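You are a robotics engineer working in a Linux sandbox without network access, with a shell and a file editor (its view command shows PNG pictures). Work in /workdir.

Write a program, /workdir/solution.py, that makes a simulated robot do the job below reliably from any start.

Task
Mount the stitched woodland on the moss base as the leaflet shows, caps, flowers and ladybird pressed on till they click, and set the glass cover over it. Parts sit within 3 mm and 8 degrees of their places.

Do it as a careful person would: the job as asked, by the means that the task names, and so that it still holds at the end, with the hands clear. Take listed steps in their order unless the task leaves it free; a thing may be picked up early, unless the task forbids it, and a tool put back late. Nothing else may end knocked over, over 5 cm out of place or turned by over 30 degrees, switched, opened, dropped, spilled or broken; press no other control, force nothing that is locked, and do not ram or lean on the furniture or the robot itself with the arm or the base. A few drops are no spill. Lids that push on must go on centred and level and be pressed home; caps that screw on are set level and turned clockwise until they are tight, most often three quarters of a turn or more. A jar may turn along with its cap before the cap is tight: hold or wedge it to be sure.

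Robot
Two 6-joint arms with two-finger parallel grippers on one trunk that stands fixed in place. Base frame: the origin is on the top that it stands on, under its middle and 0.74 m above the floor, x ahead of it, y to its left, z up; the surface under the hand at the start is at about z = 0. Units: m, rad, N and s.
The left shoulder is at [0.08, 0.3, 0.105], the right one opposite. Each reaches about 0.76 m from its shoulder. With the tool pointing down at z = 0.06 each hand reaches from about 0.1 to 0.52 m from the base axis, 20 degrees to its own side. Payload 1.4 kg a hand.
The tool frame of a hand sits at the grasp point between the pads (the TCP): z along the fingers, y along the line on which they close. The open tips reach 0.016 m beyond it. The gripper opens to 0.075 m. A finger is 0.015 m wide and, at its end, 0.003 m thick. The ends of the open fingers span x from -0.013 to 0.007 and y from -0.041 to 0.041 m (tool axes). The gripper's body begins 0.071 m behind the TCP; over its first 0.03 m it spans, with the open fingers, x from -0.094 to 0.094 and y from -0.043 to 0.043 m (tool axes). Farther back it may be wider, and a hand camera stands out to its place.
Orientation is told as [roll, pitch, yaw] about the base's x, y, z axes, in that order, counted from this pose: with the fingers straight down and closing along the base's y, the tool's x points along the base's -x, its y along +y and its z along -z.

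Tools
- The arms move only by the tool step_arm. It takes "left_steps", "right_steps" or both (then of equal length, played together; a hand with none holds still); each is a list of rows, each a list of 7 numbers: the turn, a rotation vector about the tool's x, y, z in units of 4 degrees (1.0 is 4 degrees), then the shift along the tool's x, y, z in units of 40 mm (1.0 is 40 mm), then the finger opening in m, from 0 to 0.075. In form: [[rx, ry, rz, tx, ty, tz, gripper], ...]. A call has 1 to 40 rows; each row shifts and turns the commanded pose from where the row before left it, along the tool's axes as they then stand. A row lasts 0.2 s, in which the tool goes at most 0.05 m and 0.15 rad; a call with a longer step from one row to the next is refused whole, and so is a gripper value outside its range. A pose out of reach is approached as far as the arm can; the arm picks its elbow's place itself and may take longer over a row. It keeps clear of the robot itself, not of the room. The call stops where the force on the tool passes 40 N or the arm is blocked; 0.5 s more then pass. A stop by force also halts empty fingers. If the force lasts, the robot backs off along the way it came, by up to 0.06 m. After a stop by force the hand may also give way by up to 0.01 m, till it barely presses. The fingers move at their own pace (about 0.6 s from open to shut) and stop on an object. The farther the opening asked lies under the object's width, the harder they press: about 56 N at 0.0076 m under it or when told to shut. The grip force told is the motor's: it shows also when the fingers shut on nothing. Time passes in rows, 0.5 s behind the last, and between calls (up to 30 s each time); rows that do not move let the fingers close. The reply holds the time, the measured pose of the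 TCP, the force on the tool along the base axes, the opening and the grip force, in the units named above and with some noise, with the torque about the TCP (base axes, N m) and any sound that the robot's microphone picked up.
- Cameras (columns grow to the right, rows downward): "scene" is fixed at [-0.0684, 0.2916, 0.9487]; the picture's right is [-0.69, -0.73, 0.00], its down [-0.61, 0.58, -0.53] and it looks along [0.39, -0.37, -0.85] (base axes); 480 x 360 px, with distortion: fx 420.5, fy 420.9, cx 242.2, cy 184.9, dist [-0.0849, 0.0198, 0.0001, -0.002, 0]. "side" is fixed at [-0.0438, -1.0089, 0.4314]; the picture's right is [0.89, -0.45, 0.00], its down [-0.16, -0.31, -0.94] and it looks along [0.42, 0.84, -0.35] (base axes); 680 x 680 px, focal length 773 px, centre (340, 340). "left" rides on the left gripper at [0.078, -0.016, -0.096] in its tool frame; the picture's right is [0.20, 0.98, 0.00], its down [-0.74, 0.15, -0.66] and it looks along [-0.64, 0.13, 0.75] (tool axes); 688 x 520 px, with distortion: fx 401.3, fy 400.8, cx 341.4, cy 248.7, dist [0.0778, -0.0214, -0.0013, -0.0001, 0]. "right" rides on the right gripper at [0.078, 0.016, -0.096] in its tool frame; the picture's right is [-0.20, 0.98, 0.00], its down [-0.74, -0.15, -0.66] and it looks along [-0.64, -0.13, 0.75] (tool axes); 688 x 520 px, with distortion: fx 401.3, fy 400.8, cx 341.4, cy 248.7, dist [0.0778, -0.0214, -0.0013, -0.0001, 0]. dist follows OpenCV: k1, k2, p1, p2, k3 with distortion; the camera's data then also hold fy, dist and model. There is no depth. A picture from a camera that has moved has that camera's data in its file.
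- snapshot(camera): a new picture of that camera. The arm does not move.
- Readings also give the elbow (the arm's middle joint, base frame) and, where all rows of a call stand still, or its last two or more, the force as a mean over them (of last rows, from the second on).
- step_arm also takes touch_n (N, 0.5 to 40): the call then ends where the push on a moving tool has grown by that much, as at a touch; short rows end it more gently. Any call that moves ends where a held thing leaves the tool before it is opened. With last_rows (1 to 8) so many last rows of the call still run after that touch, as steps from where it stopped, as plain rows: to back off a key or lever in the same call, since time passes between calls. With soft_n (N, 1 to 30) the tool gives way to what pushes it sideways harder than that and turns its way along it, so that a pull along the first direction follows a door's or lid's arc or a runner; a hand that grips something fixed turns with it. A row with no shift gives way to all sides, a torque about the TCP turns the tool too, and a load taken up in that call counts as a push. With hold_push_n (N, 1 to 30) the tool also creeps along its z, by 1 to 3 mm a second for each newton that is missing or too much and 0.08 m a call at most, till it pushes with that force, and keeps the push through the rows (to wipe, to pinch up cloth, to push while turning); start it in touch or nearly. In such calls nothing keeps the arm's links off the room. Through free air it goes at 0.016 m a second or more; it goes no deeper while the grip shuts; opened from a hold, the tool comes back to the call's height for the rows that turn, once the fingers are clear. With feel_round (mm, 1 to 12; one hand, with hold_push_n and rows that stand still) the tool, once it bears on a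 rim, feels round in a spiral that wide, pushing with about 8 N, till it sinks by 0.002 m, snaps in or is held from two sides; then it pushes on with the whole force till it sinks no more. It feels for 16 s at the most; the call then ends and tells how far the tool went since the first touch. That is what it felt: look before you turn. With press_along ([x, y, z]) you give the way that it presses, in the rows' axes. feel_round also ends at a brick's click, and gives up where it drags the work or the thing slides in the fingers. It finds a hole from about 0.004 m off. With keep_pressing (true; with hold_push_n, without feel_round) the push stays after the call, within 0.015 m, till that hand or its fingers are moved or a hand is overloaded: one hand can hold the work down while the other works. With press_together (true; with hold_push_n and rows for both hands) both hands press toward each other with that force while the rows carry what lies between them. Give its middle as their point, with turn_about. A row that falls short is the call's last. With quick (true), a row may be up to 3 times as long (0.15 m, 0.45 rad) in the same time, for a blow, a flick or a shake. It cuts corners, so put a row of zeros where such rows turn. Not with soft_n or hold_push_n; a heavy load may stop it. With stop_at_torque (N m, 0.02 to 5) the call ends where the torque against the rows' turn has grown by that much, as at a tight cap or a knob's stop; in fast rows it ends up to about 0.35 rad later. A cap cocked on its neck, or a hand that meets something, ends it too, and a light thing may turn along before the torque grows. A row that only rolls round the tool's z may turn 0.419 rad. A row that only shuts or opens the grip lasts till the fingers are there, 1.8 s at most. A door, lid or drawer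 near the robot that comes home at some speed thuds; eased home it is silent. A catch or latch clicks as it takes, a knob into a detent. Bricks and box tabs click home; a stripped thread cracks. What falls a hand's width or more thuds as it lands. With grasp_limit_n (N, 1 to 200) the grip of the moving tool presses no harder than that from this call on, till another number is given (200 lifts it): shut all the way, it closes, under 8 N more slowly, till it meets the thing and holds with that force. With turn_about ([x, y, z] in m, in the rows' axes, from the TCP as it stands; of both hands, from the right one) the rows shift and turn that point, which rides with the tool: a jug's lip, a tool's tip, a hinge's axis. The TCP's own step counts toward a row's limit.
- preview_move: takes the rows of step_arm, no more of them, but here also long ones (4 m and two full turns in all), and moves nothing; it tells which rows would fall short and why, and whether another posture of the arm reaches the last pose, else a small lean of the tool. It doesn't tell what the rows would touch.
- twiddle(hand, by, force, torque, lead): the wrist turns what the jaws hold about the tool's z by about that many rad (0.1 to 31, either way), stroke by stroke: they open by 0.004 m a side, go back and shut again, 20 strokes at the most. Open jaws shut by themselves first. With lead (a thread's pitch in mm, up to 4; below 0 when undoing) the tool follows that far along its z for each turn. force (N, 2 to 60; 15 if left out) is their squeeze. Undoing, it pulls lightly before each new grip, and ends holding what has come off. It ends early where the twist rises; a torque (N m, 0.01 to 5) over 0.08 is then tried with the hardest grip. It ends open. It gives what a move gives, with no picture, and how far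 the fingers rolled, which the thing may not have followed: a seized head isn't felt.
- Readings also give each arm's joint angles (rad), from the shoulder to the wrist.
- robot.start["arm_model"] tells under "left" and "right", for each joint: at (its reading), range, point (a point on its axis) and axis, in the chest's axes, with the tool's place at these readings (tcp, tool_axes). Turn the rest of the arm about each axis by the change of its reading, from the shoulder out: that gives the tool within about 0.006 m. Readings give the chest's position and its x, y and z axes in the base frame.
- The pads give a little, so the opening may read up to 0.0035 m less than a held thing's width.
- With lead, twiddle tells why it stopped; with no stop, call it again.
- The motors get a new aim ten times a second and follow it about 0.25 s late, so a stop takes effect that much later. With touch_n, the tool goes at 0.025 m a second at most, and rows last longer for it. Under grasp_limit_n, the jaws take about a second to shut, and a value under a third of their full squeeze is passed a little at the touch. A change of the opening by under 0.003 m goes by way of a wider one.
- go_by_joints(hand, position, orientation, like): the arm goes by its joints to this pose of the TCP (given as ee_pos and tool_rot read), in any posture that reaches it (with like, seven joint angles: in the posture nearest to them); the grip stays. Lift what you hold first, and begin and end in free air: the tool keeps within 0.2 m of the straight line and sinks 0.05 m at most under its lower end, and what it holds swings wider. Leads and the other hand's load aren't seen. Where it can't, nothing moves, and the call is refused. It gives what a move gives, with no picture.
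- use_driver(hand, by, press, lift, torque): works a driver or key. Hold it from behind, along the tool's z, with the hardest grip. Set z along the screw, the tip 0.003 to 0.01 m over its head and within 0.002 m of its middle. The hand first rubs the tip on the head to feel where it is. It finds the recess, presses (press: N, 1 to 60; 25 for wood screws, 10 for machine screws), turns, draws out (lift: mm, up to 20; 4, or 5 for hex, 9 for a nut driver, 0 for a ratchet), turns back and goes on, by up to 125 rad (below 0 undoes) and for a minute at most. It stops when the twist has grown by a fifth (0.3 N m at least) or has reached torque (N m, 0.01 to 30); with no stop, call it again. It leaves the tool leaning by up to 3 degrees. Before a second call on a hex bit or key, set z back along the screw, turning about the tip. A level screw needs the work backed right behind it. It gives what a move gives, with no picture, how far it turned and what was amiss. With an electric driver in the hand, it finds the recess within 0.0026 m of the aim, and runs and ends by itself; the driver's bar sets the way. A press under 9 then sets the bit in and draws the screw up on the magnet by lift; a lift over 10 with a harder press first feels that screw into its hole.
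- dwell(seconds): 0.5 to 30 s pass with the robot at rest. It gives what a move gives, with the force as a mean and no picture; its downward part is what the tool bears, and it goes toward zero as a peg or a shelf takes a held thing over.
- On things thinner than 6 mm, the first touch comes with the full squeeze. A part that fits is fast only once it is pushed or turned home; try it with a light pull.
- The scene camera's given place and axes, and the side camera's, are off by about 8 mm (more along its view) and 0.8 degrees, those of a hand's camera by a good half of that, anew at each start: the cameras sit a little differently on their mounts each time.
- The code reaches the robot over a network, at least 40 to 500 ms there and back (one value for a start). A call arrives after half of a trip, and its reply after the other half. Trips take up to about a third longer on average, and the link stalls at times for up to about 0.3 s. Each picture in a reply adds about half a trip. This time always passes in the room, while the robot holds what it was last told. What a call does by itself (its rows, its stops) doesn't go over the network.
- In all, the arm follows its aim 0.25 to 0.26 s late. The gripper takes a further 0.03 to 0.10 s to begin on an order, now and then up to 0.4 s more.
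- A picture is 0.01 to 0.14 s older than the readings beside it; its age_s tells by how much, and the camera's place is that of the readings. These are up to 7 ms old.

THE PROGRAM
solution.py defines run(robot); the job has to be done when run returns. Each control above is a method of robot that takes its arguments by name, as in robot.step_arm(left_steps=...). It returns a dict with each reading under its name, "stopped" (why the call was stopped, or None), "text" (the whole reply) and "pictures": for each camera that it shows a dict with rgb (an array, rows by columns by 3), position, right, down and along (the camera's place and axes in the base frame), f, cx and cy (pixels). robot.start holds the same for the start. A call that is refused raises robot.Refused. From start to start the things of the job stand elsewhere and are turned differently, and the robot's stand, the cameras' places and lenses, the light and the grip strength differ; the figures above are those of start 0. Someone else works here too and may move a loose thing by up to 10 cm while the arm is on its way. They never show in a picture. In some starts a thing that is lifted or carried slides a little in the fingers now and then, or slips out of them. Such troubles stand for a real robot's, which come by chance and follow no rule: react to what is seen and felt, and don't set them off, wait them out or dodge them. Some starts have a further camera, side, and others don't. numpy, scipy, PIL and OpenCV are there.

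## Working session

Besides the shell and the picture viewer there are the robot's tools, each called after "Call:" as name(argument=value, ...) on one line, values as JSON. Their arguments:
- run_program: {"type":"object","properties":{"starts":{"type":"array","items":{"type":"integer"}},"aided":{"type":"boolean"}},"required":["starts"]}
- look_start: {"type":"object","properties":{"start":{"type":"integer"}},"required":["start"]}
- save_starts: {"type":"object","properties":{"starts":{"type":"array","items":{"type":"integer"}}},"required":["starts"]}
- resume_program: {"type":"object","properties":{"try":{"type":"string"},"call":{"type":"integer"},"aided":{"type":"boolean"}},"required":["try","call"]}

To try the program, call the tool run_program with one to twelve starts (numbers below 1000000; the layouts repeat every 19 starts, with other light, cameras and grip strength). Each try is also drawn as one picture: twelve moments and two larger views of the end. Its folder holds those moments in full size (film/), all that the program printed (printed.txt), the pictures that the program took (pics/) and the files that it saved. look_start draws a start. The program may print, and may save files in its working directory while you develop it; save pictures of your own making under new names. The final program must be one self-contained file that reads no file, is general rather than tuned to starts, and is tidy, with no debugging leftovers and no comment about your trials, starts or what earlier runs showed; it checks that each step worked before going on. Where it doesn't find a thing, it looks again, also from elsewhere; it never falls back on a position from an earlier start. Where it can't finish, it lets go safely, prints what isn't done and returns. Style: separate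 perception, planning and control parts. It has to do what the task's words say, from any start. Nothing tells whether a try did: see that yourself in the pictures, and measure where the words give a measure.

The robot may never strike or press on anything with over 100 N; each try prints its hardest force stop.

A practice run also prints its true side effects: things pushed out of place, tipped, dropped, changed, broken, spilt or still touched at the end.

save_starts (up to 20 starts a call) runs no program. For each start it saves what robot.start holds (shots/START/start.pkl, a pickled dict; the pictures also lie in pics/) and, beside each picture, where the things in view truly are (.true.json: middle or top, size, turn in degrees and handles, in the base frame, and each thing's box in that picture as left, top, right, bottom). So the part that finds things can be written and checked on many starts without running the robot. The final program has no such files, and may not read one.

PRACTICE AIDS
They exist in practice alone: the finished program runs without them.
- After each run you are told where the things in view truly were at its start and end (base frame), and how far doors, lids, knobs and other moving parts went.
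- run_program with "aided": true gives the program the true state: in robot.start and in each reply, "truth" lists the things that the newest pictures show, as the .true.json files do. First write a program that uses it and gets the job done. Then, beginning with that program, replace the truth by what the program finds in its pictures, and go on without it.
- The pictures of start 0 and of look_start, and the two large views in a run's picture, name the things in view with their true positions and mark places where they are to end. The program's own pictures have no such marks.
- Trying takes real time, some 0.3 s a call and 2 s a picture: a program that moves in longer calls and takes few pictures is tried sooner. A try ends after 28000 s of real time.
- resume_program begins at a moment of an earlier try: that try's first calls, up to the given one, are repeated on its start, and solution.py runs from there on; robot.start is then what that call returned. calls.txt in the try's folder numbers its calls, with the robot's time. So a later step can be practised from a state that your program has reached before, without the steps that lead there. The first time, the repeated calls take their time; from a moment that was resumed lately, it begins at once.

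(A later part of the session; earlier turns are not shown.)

```bash
cd /workdir && cat src/70_arm.py src/75_watching.py
```

```text
# =============================================================================================
# Control: moving the arms
# =============================================================================================

ROW_UNITS = np.repeat([4 * DEG, 0.04], 3)
ROW_GRAIN = np.repeat([0.01 * DEG, 0.1 * MM], 3)     # the robot rounds each row to this


def step_between(a, b):
    """The turn and the shift, along its own axes, that take pose a to pose b."""
    step = inverse(a) @ b
    return np.r_[turn_vector(step), step[:3, 3]]


class Arm:
    """Moves one arm and keeps its Hand in the scene up to date.

    The joints are soft and have friction: each trails its aim by a dead band that grows with
    its load, and presses in proportion to how far the aim lies beyond that.
    """

    STIFFNESS = np.array([80, 80, 80, 10, 10, 10])               # N m per rad
    DEAD_BAND = MM * np.array([5.2, 3.8, 4, 7.5, 9.5, 10])
    LOAD_BAND = MM * np.array([0, 1.9, 2.1, 7, 15, 0])           # per N m
    DROOP = MM * np.array([0, 0.3, 0.5, 1, 7, 0])                # per N m
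    GEAR_PLAY = MM * np.array([2.3, 0.8, 0.5, 0.6, 0.8, 1.3])
    JERK = MM * np.array([3, 4, 4, 1.5, 1.5])                    # the least a joint moves surely

    def __init__(self, robot, hand):
        self.robot, self.hand, self.name, self.side = robot, hand, hand.name, hand.side
        self.motors, self.slack = self.read_motors(robot.start), np.zeros(6)
        self.fingers = float(np.clip(robot.start[f"{self.name}_width"], 0, FULL_OPENING))
        self.clicked = False
        self.lose_aim()
        self.note(robot.start)

    def read_motors(self, reply):
        roll, pitch, yaw = reply[f"{self.name}_tool_rot"]
        return backward(self.side, shift(reply[f"{self.name}_ee_pos"])
                        @ turn_z(yaw) @ turn_y(pitch) @ turn_x(roll) @ TOOL_DOWN)

    def lose_aim(self):
        self.aim, self.aim_known = self.motors, False

    def note(self, reply):
        before, self.motors = self.motors, self.read_motors(reply)
        moved = abs(self.motors - before)
        self.slack = np.clip(self.slack + np.sign(self.trail) * moved * (moved > 2.5 * MM),
                             -self.GEAR_PLAY, self.GEAR_PLAY)
        self.hand.q, self.hand.opening = self.motors - self.slack, reply[f"{self.name}_width"]
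        self.clicked |= "click" in reply.get("text", "")

    @property
    def trail(self):
        return self.aim - self.motors

    def lengths(self, aims):
        """How far the tool goes from each aim to the next, counting its turn."""
        tools = forward(self.side, aims)
        steps = np.array(list(map(step_between, tools, tools[1:])))
        return np.maximum(norm(steps[:, :3], axis=1) / 3, norm(steps[:, 3:], axis=1))

    def send(self, aims):
        """Plays joint aims, one a row.  Raises Trouble if the robot stops or falls short."""
        aims = np.vstack([self.aim, *aims])
        aims = np.vstack([np.linspace(a, b, 2 + int(length / 0.045))[1:]
                          for a, b, length in zip(aims, aims[1:], self.lengths(aims))])
        for first in range(0, len(aims), 40):
            command, rows = forward(self.side, self.aim), []
            for tool in forward(self.side, aims[first:first + 40]):
                step = np.rint(step_between(command, tool) / ROW_GRAIN) * ROW_GRAIN
                command = command @ shift(step[3:]) @ turn(step[:3])
                rows.append([*(step / ROW_UNITS).tolist(), self.fingers])
            try:
                reply = self.robot.step_arm(**{f"{self.name}_steps": rows})
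            except self.robot.Refused as refusal:
                raise Trouble(str(refusal)) from refusal
            self.aim = backward(self.side, command)
            self.note(reply)
            if reply["stopped"] or f"{self.name} hand out of reach" in reply["text"]:
                self.lose_aim()
                raise Trouble(reply["stopped"] or f"the {self.name} hand fell short of its aim")

    def fix_aim(self):
        """Gives the arm an absolute aim where it stands, as rows only ever change the aim."""
        q, side = np.clip(self.motors, JOINT_LOW + 0.02, JOINT_HIGH - 0.02), self.side
        r = forward(side, q) @ TOOL_DOWN
        angles = [np.arctan2(r[2, 1], r[2, 2]), -np.arcsin(r[2, 0]), np.arctan2(r[1, 0], r[0, 0])]
        position, angles = r[:3, 3].round(3).tolist(), np.round(angles, 3).tolist()
        like = np.array([-side * q[0], q[1], 0, q[2], q[3], side * q[4] + np.pi / 2, -side * q[5]])
        with suppress(self.robot.Refused):
            reply = self.robot.go_by_joints(hand=self.name, position=position, orientation=angles,
                                            like=like.tolist())
            self.aim = self.read_motors({f"{self.name}_ee_pos": position,
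                                         f"{self.name}_tool_rot": angles})
            self.aim_known = not reply["stopped"]
            self.note(reply)

    def strain(self, q, force):
        """How far the aim must lie beyond the joint angles for the pads to push with the force."""
        return force @ self.hand.kinematics.jacobian(q, PADS) / self.STIFFNESS

    def lead(self, q, way):
        """How far the aim must lead the joints at q for each to go its way, from -1 to 1."""
        burden = self.strain(q, -Z * self.hand.load.shape.weight) if self.hand.load else 0
        torques = gravity_torques(q)
        band = self.DEAD_BAND + self.LOAD_BAND * abs(torques + burden * self.STIFFNESS)
        return way * band - self.DROOP * torques - burden

    def ramp(self, start, end, pace):
        """Joint aims from start to end, eased, no row being longer than the pace (m)."""
        count = 2 + int(12 * self.lengths(np.linspace(start, end, 13)).max() / pace)
        speeds = np.r_[1, [2] * (count - 2), 1, 0.3]
        return list(start + (end - start) * (np.cumsum(speeds) / speeds.sum())[:, None])

    def follow(self, corners):
        """Goes by way of the joint angles, and comes to rest at the last."""
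        aims = [self.aim] + [b + self.lead(b, np.clip((b - a) / 0.01, -0.9, 0.9))
                             for a, b in zip([self.motors, *corners], corners)]
        pace = 0.04 if self.hand.load is None else 0.028
        self.send([aim for a, b in zip(aims, aims[1:]) for aim in self.ramp(a, b, pace)]
                  + 2 * aims[-1:])

    def glide(self, *tools, pace=6 * MM, force=0 * Z):
        """Moves the tool straight to each pose; at the last it may push with the force (N)."""
        poses = [self.hand.tool]
        for tool in tools:
            start = poses[-1]
            swing, way = np.split(step_between(start, tool), 2)
            count = 2 + int(max(norm(way), norm(swing) / 6) / pace)
            poses += [start @ shift(way * share) @ turn(swing * share)
                      for share in np.linspace(0, 1, count + 1)[1:]]
        path = self.hand.kinematics.motors(np.array(poses))
        if np.isnan(path).any() or joint_room(path[-1]) < 0.02:
            raise Trouble(f"out of the {self.name} hand's reach")
        ways = np.clip(np.diff(path, axis=0) * count / (2 * MM), -1, 1)
        aims = [self.motors + self.lead(self.motors, 0.8 * ways[0])]
        aims += [q + self.lead(q, way) + self.GEAR_PLAY * way for q, way in zip(path[1:], ways)]
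        rising = np.linspace(0, 1, 2 + int(norm(force) / 5))[1:, None]
        self.send([*aims, *(aims[-1] + self.strain(path[-1], force) * rising)])

    def trim(self, move, rows):
        """Moves some joints a little, while the others stay stuck by their friction."""
        way = np.sign(move)
        taut = way * np.clip(way * self.trail, *(way * self.lead(self.motors, way * [[0.9], [1.6]])))
        start = self.motors + np.where(way, taut, (self.trail + self.lead(self.motors, 0)) / 2)
        self.send([*np.linspace(start, start + move, rows), start + move])

    def settle(self, tool, point, tolerance, weights=np.diag([1, 1, 0.6])):
        """Trims the arm until a point that rides with the tool is where the pose puts it.

        The miss is weighted by the matrix.  Each try uses the few joints that promise the most.
        """
        for _ in range(6):
            miss = weights @ apply(tool - self.hand.tool, point)
            if norm(miss) < tolerance:
                return
            slopes, choices = weights @ self.hand.kinematics.jacobian(self.hand.q, point), []
            for used in itertools.product((0, 1), repeat=5):
                some = slopes[:, :5] * used
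                move = np.linalg.solve(some.T @ some + 0.03 ** 2 * np.eye(5), some.T @ miss)
                left = np.r_[miss - some @ move, 0.03 * move, norm(some, axis=0) * self.JERK]
                choices.append((norm(left), np.r_[move, 0]))
            self.trim(min(choices[1:], key=lambda choice: choice[0])[1], 3)
            tolerance *= 1.1

    def dip_slope(self, point):
        """How a point that rides with the tool moves when the shoulder alone turns."""
        return self.hand.kinematics.jacobian(self.hand.q, point)[:, 1]

    def dip(self, point, depth):
        """Lowers the point by the shoulder alone, which is the arm's most exact movement."""
        self.trim(np.eye(6)[1] * depth / -self.dip_slope(point)[2], 2 + int(abs(depth) / (2.5 * MM)))

    def relax(self):
        """Takes the tension out of the arm, so that it stays put when it lets go."""
        self.send(np.linspace(self.aim, self.motors, 4)[1:])

    def set_fingers(self, opening):
        opening = float(np.clip(opening, 0, FULL_OPENING))
        if opening != self.fingers:
            self.fingers = opening
            self.send([self.aim])

    def look(self):
        picture = self.robot.snapshot(camera=self.name)["pictures"][self.name]
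        view = View(self.name, picture, self.hand.opening, self.hand.balance)
        self.motors = view.q
        self.hand.q = view.q = view.q - self.slack
        view.pose = self.hand.tool @ self.hand.kinematics.mount
        return view


class Arms:
    """Both arms, which make way for each other."""

    def __init__(self, robot, scene, rng):
        self.scene, self.rng = scene, rng
        self.of = {hand: Arm(robot, hand) for hand in scene.hands.values()}

    def __iter__(self):
        return iter(self.of.values())

    def other(self, arm):
        return self.of[self.scene.other(arm.hand)]

    def travel(self, arm, goal):
        """Goes to the joint angles by a free way."""
        if not joint_room(goal) > 0:
            raise Trouble(f"out of the {arm.name} hand's reach")
        space = Space(self.scene, arm.hand)
        if not arm.aim_known and space.clearance(arm.hand.q[None])[0] > 5 * MM:
            arm.fix_aim()
        arm.follow(plan_path(space, goal, self.rng))

    def park(self, arm, swivel=0.8):
        self.travel(arm, np.array([swivel * arm.side, -0.3, 1.35, 1.3, 0, 0]))

    def go(self, arm, goal):
        """Travels, first sending the other arm aside if it is in the way."""
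        other, balls = self.other(arm), arm.hand.balls(goal)
        for gap, swivel in ((0.1, 0.8), (0.05, 1.5)):
            if not ball_gaps(balls, other.hand.balls(other.hand.q)).min() < gap:
                with suppress(NoWay):
                    return self.travel(arm, goal)
            self.park(other, swivel)
        return self.travel(arm, goal)

    def aim_camera(self, arm, targets, liking, distances, ignore=(), berth=0.03):
        """Brings the camera to where it sees the target points; False if it cannot.

        It stays the berth away from the other arm.
        """
        space = Space(self.scene, arm.hand, berth=berth)
        for q in itertools.islice(plan_looks(space, targets, liking, self.rng, distances, ignore), 3):
            with suppress(NoWay):
                self.travel(arm, q)
                return True
        return False


# =============================================================================================
# Control: looking for things with the hands' cameras
# =============================================================================================

# Postures of the left arm, high over everything, in which its camera covers the table.
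SURVEY = np.array([(swivel, *rest) for swivels, rest in (
    ((0.75, 1.5), (-0.12, 1.44, 1.45, 0, 0)),
    ((1.35, 0.6, -0.15, -0.9), (0.03, 1.28, 1.45, -0.7, -1.65)),
    ((0, -0.75), (-0.12, 1.44, 1.45, 0, 0)),
    ((-1.3, -0.55, 0.2, 0.95), (-0.08, 1.45, 1.42, 0.85, 1.7))) for swivel in swivels])


def liking_for(elevation, others):
    """Rates lines of sight: short, near the elevation, and across the other ones."""
    def liking(lines):
        alike = abs(unit(lines) @ unit(np.reshape(others, (-1, 3))).T) ** 3
        return (-4 * norm(lines, axis=1) - 1.5 * abs(np.arcsin(unit(lines)[:, 2]) - elevation)
                - alike.max(1, initial=0) - 0.2 * alike.sum(1))
    return liking


class Watcher:
    """Keeps the scene true to what the cameras see."""

    def __init__(self, scene, arms):
        self.scene, self.arms = scene, arms
        self.moss = None

    def survey(self):
        """Calibrates the arms and finds everything."""
        scene, views, tips = self.scene, [], []
        scene.set_clutter(unknown_clutter())
        for arm in self.arms:
            arm.follow([arm.aim - [0, 0.5, 0.05, 0, 0, 0]])
            tips.append(arm.look())
            self.arms.park(arm)
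            tips.append(arm.look())
        for arm in self.arms:
            arm.set_fingers(0)
            own = list(self.sweep(arm))
            arm.hand.balance = colour_balance([view.rgb for view in own])
            for view in own:
                view.balance = arm.hand.balance
            views += own
        self.calibrate(views, tips)
        scene.holder = find_holder(views)
        scene.set_clutter(map_clutter(views))
        self.seek(scene.parts, views)
        scene.set_clutter(map_clutter(views))

    def sweep(self, arm):
        for q in SURVEY * [arm.side, 1, 1, 1, arm.side, arm.side]:
            self.arms.go(arm, q)
            yield arm.look()

    def calibrate(self, views, tips):
        """Looks at the empty base from many sides and fits the errors of both arms."""
        near = guess_place(views, BASE, BASE_HEIGHT, BASE_RADIUS)
        if near is None:
            raise Trouble("the moss base is not in sight")
        calibration = Calibration()
        for view in views:
            calibration.add(view, near)
        for arm in self.arms:
            arm.set_fingers(FULL_OPENING)
            lines = []
            while len(lines) < (6 if calibration.sightings(arm.name) >= 5 else 12) and \
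                    self.arms.aim_camera(arm, near[None], liking_for(0.9, lines), (0.2, 0.6)):
                views.append(arm.look())
                tips.append(views[-1])
                calibration.add(views[-1], near)
                lines.append(views[-1].eye - near)
            arm.set_fingers(0)
            self.arms.park(arm)
        if not all(map(calibration.sightings, SIDES)):
            raise Trouble("the sockets of the moss base are not in sight")
        calibration.finish(tips)
        self.scene.base, self.moss = calibration.base, learn_moss(calibration)
        for arm in self.arms:
            arm.hand.kinematics = calibration.arms[arm.name]
        for view in views:
            view.shed()

    def look_at(self, point, views, distances=(0.2, 0.6)):
        """A new view of the point, from another side than the views; None if there is none."""
        lines = [view.eye - point for view in views if view.material_at(view.project(point)) != ROBOT]
        for arm in sorted(self.arms, key=lambda arm: norm(point - swivel_point(arm.side))):
            if arm.hand.load is None and self.arms.aim_camera(arm, point[None] + 0.02 * Z,
                                                              liking_for(1.0, lines), distances):
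                return arm.look()
        return None

    def seek(self, parts, views, near=None, patience=14):
        """Looks about until the parts are found and seen from sides that differ enough."""
        scene, tried = self.scene, []
        scene.sought = parts
        while True:
            for part in parts:
                part.pose = None
            hints = find_parts(scene, parts, views) if views else []
            parts = [part for part in parts
                     if part.pose is None or not is_well_seen(part, views)]
            if not parts or len(tried) >= patience:
                break
            hints += [part.middle for part in parts if part.pose is not None]
            for _ in range(1 if hints else 2):
                tried.append(next_place(scene, views, hints, tried, near))
                view = self.look_at(tried[-1], views)
                views += [view.shed()] if view else []
        scene.sought = []

    def seek_base(self):
        """Finds the base anew, after it has been moved."""
        scene, views, near = self.scene, [], self.scene.base[:3, 3]
        for _ in range(6):
            view = self.look_at(near, views, (0.3, 0.6))
            if view:
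                views.append(view)
                place = guess_place(views, BASE, BASE_HEIGHT, BASE_RADIUS)
                near = near if place is None else place
                pose = locate_base(view, shift(near) @ turn_z(heading(scene.base)), self.moss)
                if pose is not None:
                    return scene.move_base(pose)
        raise BaseMoved("the moss base is not in sight")

    def watch_base(self, arm):
        """A view of the base, whose pose it brings up to date."""
        view = arm.look()
        pose = locate_base(view, self.scene.base, self.moss)
        if pose is None:
            raise BaseMoved("the moss base is not where it was")
        self.scene.move_base(pose)
        return view

    def measure_load(self, hand, views):
        """Refits how the load lies in the hand."""
        for view in views:
            view.doubt = 8.0 if len(views) > 1 and view.hand != hand.name else 0.1
        pose, score = fit_held(hand, views)
        if score < 0.2:
            raise Slipped(f"the {hand.load.name} has slipped in the {hand.name} hand")
        hand.load.pose, hand.hold = pose, inverse(hand.tool) @ pose
        return score
```

```bash
cd /workdir && cat src/80_skills.py src/90_job.py; cat devrun.py traces.py
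```

```text
# =============================================================================================
# Control: handling the parts
# =============================================================================================

HOVER = 4 * MM                       # how far over its seat's mouth a part is lined up

# Where a part is offered to its seat in successive tries: towards the camera, and across.
OFFERS = MM * np.array([[0, 0], [0, 0], [-1.4, 0], [1.4, 0], [0, 1.4], [0, -1.4], [-2.8, 0],
                        [2.8, 0]])


class Handler:
    """Picks parts up, passes them on and puts them down."""

    def __init__(self, scene, arms, watcher, rng):
        self.scene, self.arms, self.watcher, self.rng = scene, arms, watcher, rng

    def close_on(self, arm, part, grip, tool, shortfall=0.0):
        """Moves in from the waiting pose, shuts the fingers and checks what they hold."""
        hand = arm.hand
        arm.glide(tool @ grip.retreat @ shift(4 * MM * Z), tool)
        arm.settle(tool, PADS, 1.2 * MM)
        x, _, z = apply(inverse(hand.tool) @ tool, PADS) - PADS
        arm.set_fingers(0)
        if not -4.2 * MM < hand.opening - grip.width < 5 * MM:
            arm.set_fingers(max(grip.width, hand.opening) + 0.012)
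            arm.glide(tool @ grip.retreat)
            raise Lost(f"the {arm.name} hand did not get hold of the {part.name}")
        hand.load, hand.grip = part, grip
        hand.hold = shift([x, 0, z + shortfall]) @ inverse(grip.pose)

    def let_go(self, arm, opening):
        """Opens the fingers and draws them back from the part."""
        hand, part = arm.hand, arm.hand.load
        arm.relax()
        arm.set_fingers(opening)
        part.pose, hand.load = hand.tool @ hand.hold, None
        arm.glide(hand.tool @ hand.grip.retreat, pace=8 * MM)

    def confirm(self, arm, part):
        """Refits a resting part in a new view; returns the correction."""
        view, shape = arm.look(), self.scene.exposed(part.shape, part.pose)
        seen = fit_pose(shape, [view], part.pose, NEARLY_KNOWN)
        if agreement(shape, [view], seen) < 0.35:
            raise Lost(f"the {part.name} is not where it was")
        correction, part.pose = seen @ inverse(part.pose), seen
        return correction

    def pick(self, arm, part, grip, reach):
        hand = arm.hand
        arm.set_fingers(reach.opening)
        self.arms.go(arm, hand.kinematics.motors(reach.tool @ grip.retreat))
        self.close_on(arm, part, grip, self.confirm(arm, part) @ reach.tool, reach.shortfall)
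        arm.glide(shift(lift_of(part.shape)) @ hand.tool, pace=8 * MM)
        self.watcher.measure_load(hand, [arm.look()])

    def reach_for(self, hand, pose):
        """How the hand can leave its load, as it holds it, at the pose."""
        grip = replace(hand.grip, pose=inverse(hand.hold))
        return plan_reaches(self.scene, hand, hand.load, pose, [grip])[0]

    def carry_over(self, arm, pose):
        """Carries the load to just over the pose; returns how it is to be left there."""
        hand, reach = arm.hand, self.reach_for(arm.hand, pose)
        if reach.tool is None:
            raise Trouble(f"no room for the {arm.name} hand to put the {hand.load.name} down")
        self.arms.go(arm, hand.kinematics.motors(shift(lift_of(hand.load.shape)) @ reach.tool))
        return reach

    def set_down(self, arm, spot):
        part, reach = arm.hand.load, self.carry_over(arm, spot)
        arm.glide(shift(6 * MM * Z) @ reach.tool, pace=8 * MM)
        arm.dip(PADS, arm.hand.tool[2, 3] - reach.tool[2, 3] + 4 * MM)
        self.let_go(arm, reach.opening)
        part.pose = shift((part.pose - spot)[:3, 3] * [1, 1, 0]) @ spot
        self.confirm(arm, part)

    def put_away(self, arm):
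        """Sets the load down wherever, and in whichever way, that can be done."""
        hand = arm.hand
        for rest in hand.load.shape.rests:
            for spot in free_spots(self.scene, hand.load, rest, [hand], self.rng)[:25]:
                if self.reach_for(hand, spot).tool is not None:
                    return self.set_down(arm, spot)
        raise Trouble(f"no place to put the {hand.load.name} down")

    def hand_over(self, giver, grips):
        taker, part = self.arms.other(giver), giver.hand.load
        for grip in grips:
            meeting = plan_meeting(self.scene, giver.hand, giver.hand.hold @ grip.pose, self.rng)
            if meeting is not None:
                break
        else:
            raise Trouble(f"the hands cannot meet at the {part.name}")
        self.arms.go(giver, meeting)
        taker.set_fingers(grip.width + 0.016)
        planned = giver.hand.tool @ giver.hand.hold @ grip.pose
        self.arms.travel(taker, taker.hand.kinematics.motors(planned @ grip.retreat))
        view = taker.look()
        self.watcher.measure_load(giver.hand, [giver.look(), view])
        if norm(turn_vector(inverse(planned) @ part.pose @ grip.pose)) > 10 * DEG:
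            raise Trouble(f"the {part.name} has swung round in the {giver.name} hand")
        view.doubt = 0.1
        part.pose = fit_pose(part.shape, [view], part.pose, OFFERED)
        self.close_on(taker, part, grip, part.pose @ grip.pose)
        self.let_go(giver, giver.hand.opening + 9 * MM)
        self.watcher.measure_load(taker.hand, [taker.look(), giver.look()])


class Fitter:
    """Puts the part that a hand holds in its seat."""

    def __init__(self, scene, arms, watcher, handler):
        self.scene, self.arms, self.watcher, self.handler = scene, arms, watcher, handler

    def tool_for(self, hand, height):
        """The tool pose that puts the load upright at the height over its seat."""
        goal = hand.load.shape.nearest_alike(self.scene.seat(hand.load), hand.tool @ hand.hold)
        return goal @ shift(Z * height) @ inverse(hand.hold)

    def offset(self, hand):
        """Where the load's foot is in the frame of its seat."""
        return (inverse(self.scene.seat(hand.load)) @ hand.tool @ hand.hold)[:3, 3]

    def line_up(self, arm, offer):
        """Brings the load's foot to where a dip takes it into the mouth of its seat."""
        hand = arm.hand
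        for _ in range(4):
            self.watcher.measure_load(hand, [self.watcher.watch_base(arm)])
            foot, across = hand.hold[:3, 3], hand.tool[:3, 1]
            slope = arm.dip_slope(foot) / arm.dip_slope(foot)[2]
            tool = (shift(HOVER * slope + offer @ [np.cross(Z, across), across])
                    @ self.tool_for(hand, entry_of(hand.load.shape)))
            if norm(apply(tool - hand.tool, foot)) < 5 * MM \
                    and norm(turn_vector(inverse(tool) @ hand.tool)) < 3 * DEG:
                break
            arm.glide(tool)
        arm.settle(tool, foot, 0.45 * MM, np.eye(3) - 0.9 * np.outer(slope, Z))

    def learn_from_touch(self, hand):
        """Corrects the hold, along the line of sight, by where the load has met the seat's rim."""
        sight = hand.hold[:3, 3] - hand.kinematics.mount[:3, 3]
        too_high = self.offset(hand)[2] - entry_of(hand.load.shape) + MM
        hand.hold = shift(-sight * too_high / (hand.tool[2, :3] @ sight)) @ hand.hold

    def try_seat(self, arm, offer):
        """Offers the load to its seat once and presses it home if it enters; True if it did."""
        hand, shape = arm.hand, arm.hand.load.shape
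        entry, arm.clicked = entry_of(shape), False
        self.line_up(arm, offer)
        foot = hand.hold[:3, 3]
        arm.dip(foot, self.offset(hand)[2] - entry / 2 + 4 * MM)
        if self.offset(hand)[2] < (0.6 * entry if shape.has_peg else entry):
            deeper = max(self.offset(hand)[2], 0)
            arm.glide(shift(-Z * deeper) @ hand.tool, pace=3 * MM,
                      force=-Z * (15 if shape.has_peg else 25))
        if self.offset(hand)[2] < 3.5 * MM if shape.has_peg else arm.clicked:
            return True
        arm.relax()
        self.learn_from_touch(hand)
        arm.dip(foot, -HOVER - 2 * MM)
        return False

    def mount(self, arm):
        hand, part = arm.hand, arm.hand.load
        reach = self.handler.carry_over(arm, self.scene.seat(part))
        if not any(self.try_seat(arm, offer) for offer in OFFERS):
            arm.glide(self.tool_for(hand, lift_of(part.shape)[2]))
            raise Slipped(f"the {part.name} did not go home")
        self.handler.let_go(arm, reach.opening)
        part.pose = part.shape.nearest_alike(self.scene.seat(part), part.pose)
        part.mounted = True
        self.check_seated(arm, part)

    def check_seated(self, arm, part):
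        views, shape = [self.watcher.watch_base(arm)], part.shape.without_peg
        views[0].doubt = 0.3
        part.pose = fit_pose(shape, views, part.pose, IN_SEAT, part.pose, (4, 2, 1.5))
        score = agreement(shape, views, part.pose)
        part.mounted = score > 0.25 and self.scene.is_seated(part)
        if not part.mounted:
            raise Lost(f"the {part.name} does not sit in its place")
        return score

    def set_cover(self, arm):
        """Lowers the cover in stages, watched by the other hand's camera."""
        hand, cover, observer = arm.hand, arm.hand.load, self.arms.other(arm)
        reach = self.handler.carry_over(arm, self.scene.seat(cover))
        observer.set_fingers(0)
        targets = apply(self.scene.base, [[0, 0, 0], [0, 0, 0.08]])
        if not self.arms.aim_camera(observer, targets, liking_for(0.6, []), (0.3, 0.7),
                                    self.scene.parts, 0.08):
            observer = arm
        for height in (lift_of(cover.shape)[2], 0.07, entry_of(cover.shape) + 0.01, 0):
            for _ in range(3):
                self.watcher.measure_load(hand, [self.watcher.watch_base(observer)])
                if norm(self.offset(hand)[:2]) < 2 * MM + 0.02 * height:
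                    break
                level = self.tool_for(hand, max(self.offset(hand)[2], height))
                arm.glide(level)
                arm.settle(level, hand.hold[:3, 3], MM, np.diag([1, 1, 0.1]))
            arm.glide(self.tool_for(hand, height), force=-Z * 5 * (height == 0))
        self.handler.let_go(arm, reach.opening)
        cover.pose, cover.mounted = self.scene.seat(cover), True
        self.check_seated(observer, cover)


# =============================================================================================
# The job
# =============================================================================================

LEAFLET_STEPS = (("acorn", "snail"), ("stalk",), ("fern", "stem"), ("cap", "flower"),
                 ("ladybird",), ("cover",))
TRIES_AT_A_TIME, MOST_FAILURES = 3, 12


class Job:
    def __init__(self, robot):
        self.scene, self.rng = Scene(), np.random.default_rng(0)
        self.arms = Arms(robot, self.scene, self.rng)
        self.watcher = Watcher(self.scene, self.arms)
        self.handler = Handler(self.scene, self.arms, self.watcher, self.rng)
        self.fitter = Fitter(self.scene, self.arms, self.watcher, self.handler)

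    def follow(self, part, route):
        """Does the next stage of the route."""
        arm = self.arms.of[route.hand]
        if route.pick:
            self.handler.pick(arm, part, route.grip, route.pick)
        elif route.takers:
            self.handler.hand_over(arm, route.takers)
        elif route.spot is not None:
            self.handler.set_down(arm, route.spot)
        elif part.shape.kind == "cover":
            self.fitter.set_cover(arm)
        else:
            self.fitter.mount(arm)

    def clear_way(self, part):
        """Puts aside a loose part that keeps the hands from this one."""
        loose = sorted((other for other in self.scene.resting()
                        if other is not part and not other.mounted),
                       key=lambda other: ball_gaps(placed(other.pose, other.shape.balls),
                                                   np.r_[part.middle, 0][None]).min())[:4]
        for blockers in [[other] for other in loose] + [loose[:2], loose]:
            if RoutePlanner(self.scene, part, self.rng, blockers).plan().hand:
                for blocker in blockers:
                    route = RoutePlanner(self.scene, blocker, self.rng).plan_aside(part.middle)
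                    if route.hand:
                        self.handled = blocker
                        self.follow(blocker, route)
                        return self.follow(blocker, replace(route, pick=None))
        raise Trouble(f"no hand can bring the {part.name} to its place")

    def advance(self, part):
        """Brings the part one stage nearer to its seat."""
        self.handled = part
        route = RoutePlanner(self.scene, part, self.rng).plan()
        if route.hand:
            self.follow(part, route)
        elif part in self.scene.resting():
            self.clear_way(part)
        else:
            raise Slipped(f"the {part.name} cannot be mounted as it is held")

    def recover(self, trouble):
        """Finds out how things stand after the trouble, and frees a hand that holds badly."""
        part, lost = self.handled, isinstance(trouble, Lost)
        for arm in self.arms:
            if arm.hand.load:
                part.pose = arm.hand.tool @ arm.hand.hold
                arm.send([arm.aim] * 4)
                if arm.hand.opening < 1.5 * MM:
                    arm.hand.load, lost = None, True
                elif isinstance(trouble, Slipped):
                    self.handler.put_away(arm)
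        if isinstance(trouble, BaseMoved):
            self.withdraw()
            self.watcher.seek_base()
        if lost and part in self.scene.resting():
            self.watcher.seek([part], [], part.middle * [1, 1, 0])
            part.mounted = part.pose is not None and self.scene.is_seated(part)

    def withdraw(self):
        for arm in self.arms:
            with suppress(Trouble):
                self.arms.park(arm)

    def work_on(self, part):
        """Tries a few times to mount the part, and ends with empty hands if it can."""
        limit, trouble = min(part.failures + TRIES_AT_A_TIME, MOST_FAILURES), None
        for _ in range(30):
            holders = [arm for arm in self.arms if arm.hand.load]
            try:
                if trouble and part.failures < limit + TRIES_AT_A_TIME:
                    self.recover(trouble)
                elif holders and (part.failures >= limit or holders[0].hand.load is not part):
                    self.handler.put_away(holders[0])
                elif part.mounted or part.pose is None or part.failures >= limit:
                    return
                else:
                    self.advance(part)
                trouble = None
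            except Trouble as raised:
                print(f"Setback: {raised}.")
                part.failures, trouble = part.failures + 1, raised

    def is_due(self, part):
        """Whether the part is still to be mounted and all that must go before it is."""
        if part.shape.kind == "cover":
            return all(other.mounted != (other is part) for other in self.scene.parts)
        bearer = self.scene.bearer(part)
        return not part.mounted and (bearer is None or bearer.mounted)

    def assemble(self):
        """Goes through the leaflet's steps, coming back to parts that gave trouble."""
        parts = []
        for kinds in LEAFLET_STEPS:
            parts += [part for part in self.scene.parts if part.shape.kind in kinds]
            for part in filter(self.is_due, parts * 3):
                self.work_on(part)


def run(robot):
    job = Job(robot)
    try:
        job.watcher.survey()
        job.assemble()
    except Trouble as trouble:
        print(f"Giving up: {trouble}.")
    job.withdraw()
    missing = [part.name for part in job.scene.parts if not part.mounted]
    print(f"Not done: {', '.join(missing)}." if missing else "The woodland is mounted and covered.")


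"""tracing wrapper round sol.py for practice runs"""
from dev0 import *
import shutil,sol,copy,functools,traceback
ST=dict(n=0,clock=0.,depth=0,job=None,truth=None,views=[],calls=[],f=None,tag='',save=True,robot=None)
def tr(*a):
    if ST['f'] is None: ST['f']=open('trace.txt','a',buffering=1)
    print('%4d %6.1f %5.0f'%(ST['n'],ST['clock'],time.process_time()),' '*ST['depth'],*a,file=ST['f'])
def mm(v): return np.round(np.asarray(v)/MM,1)
def ps(T): return '%s r%s'%(mm(T[:3,3]),np.round(turn_vector(T)/DEG,1))
T0=time.time()
class Cap(Exception): pass
class Rob:
    def __init__(s,robot): s.robot=robot;s.Refused=robot.Refused;s.start=robot.start;ST['truth']=robot.start.get('truth');ST['robot']=s
    def __getattr__(s,k):
        def f(**a):
            ST['n']+=1
            if time.time()-T0>ST.get('cap',20)*60 or os.path.exists('/workdir/STOP'): raise Cap()
            try: r=getattr(s.robot,k)(**a)
            except s.Refused as e: tr('REFUSED',k,str(e)[:200]);raise
            if r.get('truth'): ST['truth']=r['truth']
            ST['clock']=r.get('clock',ST['clock'])
            if k!='snapshot':
                ST['reply']=r
                ST['calls'].append((ST['n'],k,a,{x:y for x,y in r.items() if x not in('pictures','truth')}))
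                extra=[l for l in r['text'].splitlines() if not re.match(r'(left|right)_|clock|chest',l)]
                if r.get('stopped') or any(re.search('sound|hear|click|thud|reach|left the|slid|leant',l) for l in extra): tr('!!',k,r.get('stopped'),' | '.join(extra)[:300])
            return r
        return f
def traced(cls,name,show=lambda *a,**k:'',after=None):
    old=getattr(cls,name)
    @functools.wraps(old)
    def f(*a,**k):
        tr('>',name,show(*a,**k));ST['depth']+=1;tag=ST['tag'];ST['tag']=tag+'/'+name
        try:
            r=old(*a,**k)
            if after: tr('=',after(r,*a,**k))
            return r
        except Exception as e: tr('X',name,type(e).__name__,e);raise
        finally: ST['depth']-=1;ST['tag']=tag
    setattr(cls,name,f)
def noted(cls,name,after):
    old=getattr(cls,name)
    @functools.wraps(old)
    def f(*a,**k):
        r=old(*a,**k);tr(name,after(r,*a,**k));return r
    setattr(cls,name,f)
def state(S):
    return dict(base=S.base,holder=S.holder,poses={p.name:None if p.pose is None else p.pose.copy() for p in S.parts},mounted=[p.name for p in S.parts if p.mounted],
        hands={n:dict(q=h.q,opening=h.opening,load=h.load and h.load.name,hold=h.hold,grip=h.grip,errors=h.kinematics.errors,balance=h.balance) for n,h in S.hands.items()})
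_look=Arm.look
def look(s):
    v=_look(s);k=v.k=len(ST['views']);c=copy.copy(v);c.rgb=None
    if ST['save']: os.makedirs('v',exist_ok=True);cv2.imwrite('v/%03d.png'%k,v.rgb[...,::-1],[cv2.IMWRITE_PNG_COMPRESSION,1])
    ST['views'].append(dict(v=c,tag=ST['tag'],n=ST['n'],truth=ST['truth'],state=state(ST['job'].scene)));tr('look',s.name,'#%d'%k)
    with open('views.pkl','ab') as f: pickle.dump(ST['views'][-1],f)
    return v
Arm.look=look
def rs(r): return 'cost %.1f %s %s %s%s%s'%(r.cost,r.hand and r.hand.name,r.grip and gs(r.grip),'pick ' if r.pick else '','spot ' if r.spot is not None else '','takers' if r.takers else '')
def gs(g): return '%d/%d/%d'%(g.width/MM,apply(g.pose,Z*.011)[2]/MM+.5,np.round(np.arctan2(g.pose[2,0],-g.pose[2,2])/DEG))
def frc(a): return 'F%s w%.1f'%(np.array(ST['reply'][a.name+'_contact_force']),a.hand.opening/MM)
exec(open('/workdir/traces.py').read())
def cache_name(): return '/workdir/cache/%d.pkl'%startno()
def save_cache(job):
    S=job.scene;os.makedirs('/workdir/cache',exist_ok=True)
    pickle.dump(dict(state(S),clutter=S.clutter.astype('f2'),moss=job.watcher.moss),open(cache_name(),'wb'))
def restore(S,d):
    S.base,S.holder=d['base'],d['holder']
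    if 'clutter' in d: S.clutter=d['clutter'].astype('f4')
    for p in S.parts: p.pose=d['poses'][p.name];p.mounted=p.name in d['mounted']
    for n,h in S.hands.items(): h.kinematics=Kinematics(h.side,d['hands'][n]['errors']);h.balance=d['hands'][n]['balance']
_init=Job.__init__
def init(s,robot): _init(s,robot);ST['job']=s
Job.__init__=init
_survey=Watcher.survey
def survey(s):
    if ST.get('cached') and os.path.exists(cache_name()):
        d=pickle.load(open(cache_name(),'rb'));s.scene.set_clutter(unknown_clutter())
        for arm in s.arms: arm.follow([arm.aim-[0,.5,.05,0,0,0]]);s.arms.park(arm)
        restore(s.scene,d);s.moss=d['moss']
    else: _survey(s);save_cache(ST['job'])
    shutil.copy(cache_name(),'cache.pkl')
    tr('missing',[p.name for p in s.scene.parts if p.pose is None])
Watcher.survey=survey
def wrap_run(robot,f=None,**o):
    ST.update(o)
    try: (f or sol.run)(Rob(robot))
    except Cap: print('CAP')
    except Exception: tr(traceback.format_exc());print(traceback.format_exc()[-400:])
    finally: pickle.dump(dict(calls=ST['calls'],state=state(ST['job'].scene)),open('end.pkl','wb'));print('cpu %.0f views %d'%(time.process_time(),len(ST['views'])))
from tt import true_of,true_base
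def truth_of(S,p):
    T=ST['truth'];B=true_base(T)
    if not T or p.pose is None: return ''
    t=true_of(T,p,p.middle)
    if not t: return ''
    if B is None or (S.bearer(p) and not S.bearer(p).mounted) or norm(p.middle-S.base[:3,3])>.25: return 'T tilt %d'%t['tilt']
    return 'T %s tilt %d'%((mm(apply(inverse(S.seat(p))@S.base@inverse(B),np.array(t['centre']))-p.shape.middle)).round(1),t['tilt'])
def hg(h): return ps(shift(-PADS)@h.hold@h.grip.pose@shift(PADS))
def off(a): return 'off %s'%mm(ST['job'].fitter.offset(a.hand)) if a.hand.load and re.search('mount|cover',ST['tag']) else ''
for m in('survey','calibrate','seek_base'): traced(Watcher,m)
traced(Watcher,'seek',lambda s,parts,*a,**k:[p.name for p in parts][:3],lambda r,s,parts,*a,**k:[(p.name,None if p.pose is None else ps(p.pose)) for p in parts][:3])
_mb=Scene.move_base
def mb(s,p): tr('base',ps(inverse(s.base)@p));_mb(s,p)
Scene.move_base=mb
noted(Watcher,'measure_load',lambda r,s,h,v:'%.2f hold %s %s %s'%(r,hg(h),off(s.arms.of[h]),truth_of(s.scene,h.load)))
traced(Handler,'pick',lambda s,a,p,*r:(a.name,p.name,ps(p.pose)))
noted(Handler,'confirm',lambda r,s,a,p:ps(shift(-p.middle)@r@shift(p.middle)))
traced(Fitter,'mount',lambda s,a:(a.name,a.hand.load.name));traced(Fitter,'set_cover');traced(Fitter,'try_seat',lambda s,a,o:mm(o),lambda r,*a:r)
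traced(Handler,'close_on',lambda s,a,p,g,*x:(a.name,p.name,gs(g)),lambda r,s,a,*x:frc(a))
for m in('let_go','set_down','hand_over','put_away'): traced(Handler,m,lambda s,a,*x:a.name)
_cs=Scene.is_seated
def cs(s,p): r=_cs(s,p);tr('seated',r,p.name,ps(shift(-p.shape.middle)@inverse(s.seat(p))@p.pose@inverse(p.shape.nearest_alike(s.seat(p),p.pose))@s.seat(p)@shift(p.shape.middle)),truth_of(s,p));return r
Scene.is_seated=cs
noted(Fitter,'check_seated',lambda r,*a:'%.2f'%r)
noted(Arm,'glide',lambda r,a,*t,**k:'miss %s %s %s %s'%(mm(apply(a.hand.tool,PADS)-apply(t[-1],PADS)),frc(a),'push' if 'force' in k else '',off(a)))
noted(Arm,'dip',lambda r,a,p,d:'%.1f %s %s'%(d/MM,frc(a),off(a)));noted(Arm,'relax',lambda r,a:off(a))
noted(Arm,'settle',lambda r,a,t,p,*x:'miss %s'%(mm(apply(a.hand.tool,p)-apply(t,p))))
noted(Arms,'travel',lambda r,s,a,g,*x:'%s %s miss %s'%(a.name,np.round(g,2),mm(a.hand.tool[:3,3]-a.hand.kinematics.tool(g)[:3,3])))
noted(RoutePlanner,'plan',lambda r,s:s.part.name+' '+rs(r))
noted(RoutePlanner,'plan_aside',lambda r,s,*a:s.part.name+' '+rs(r))
traced(Job,'clear_way');traced(Job,'recover',lambda s,t:str(t))
```

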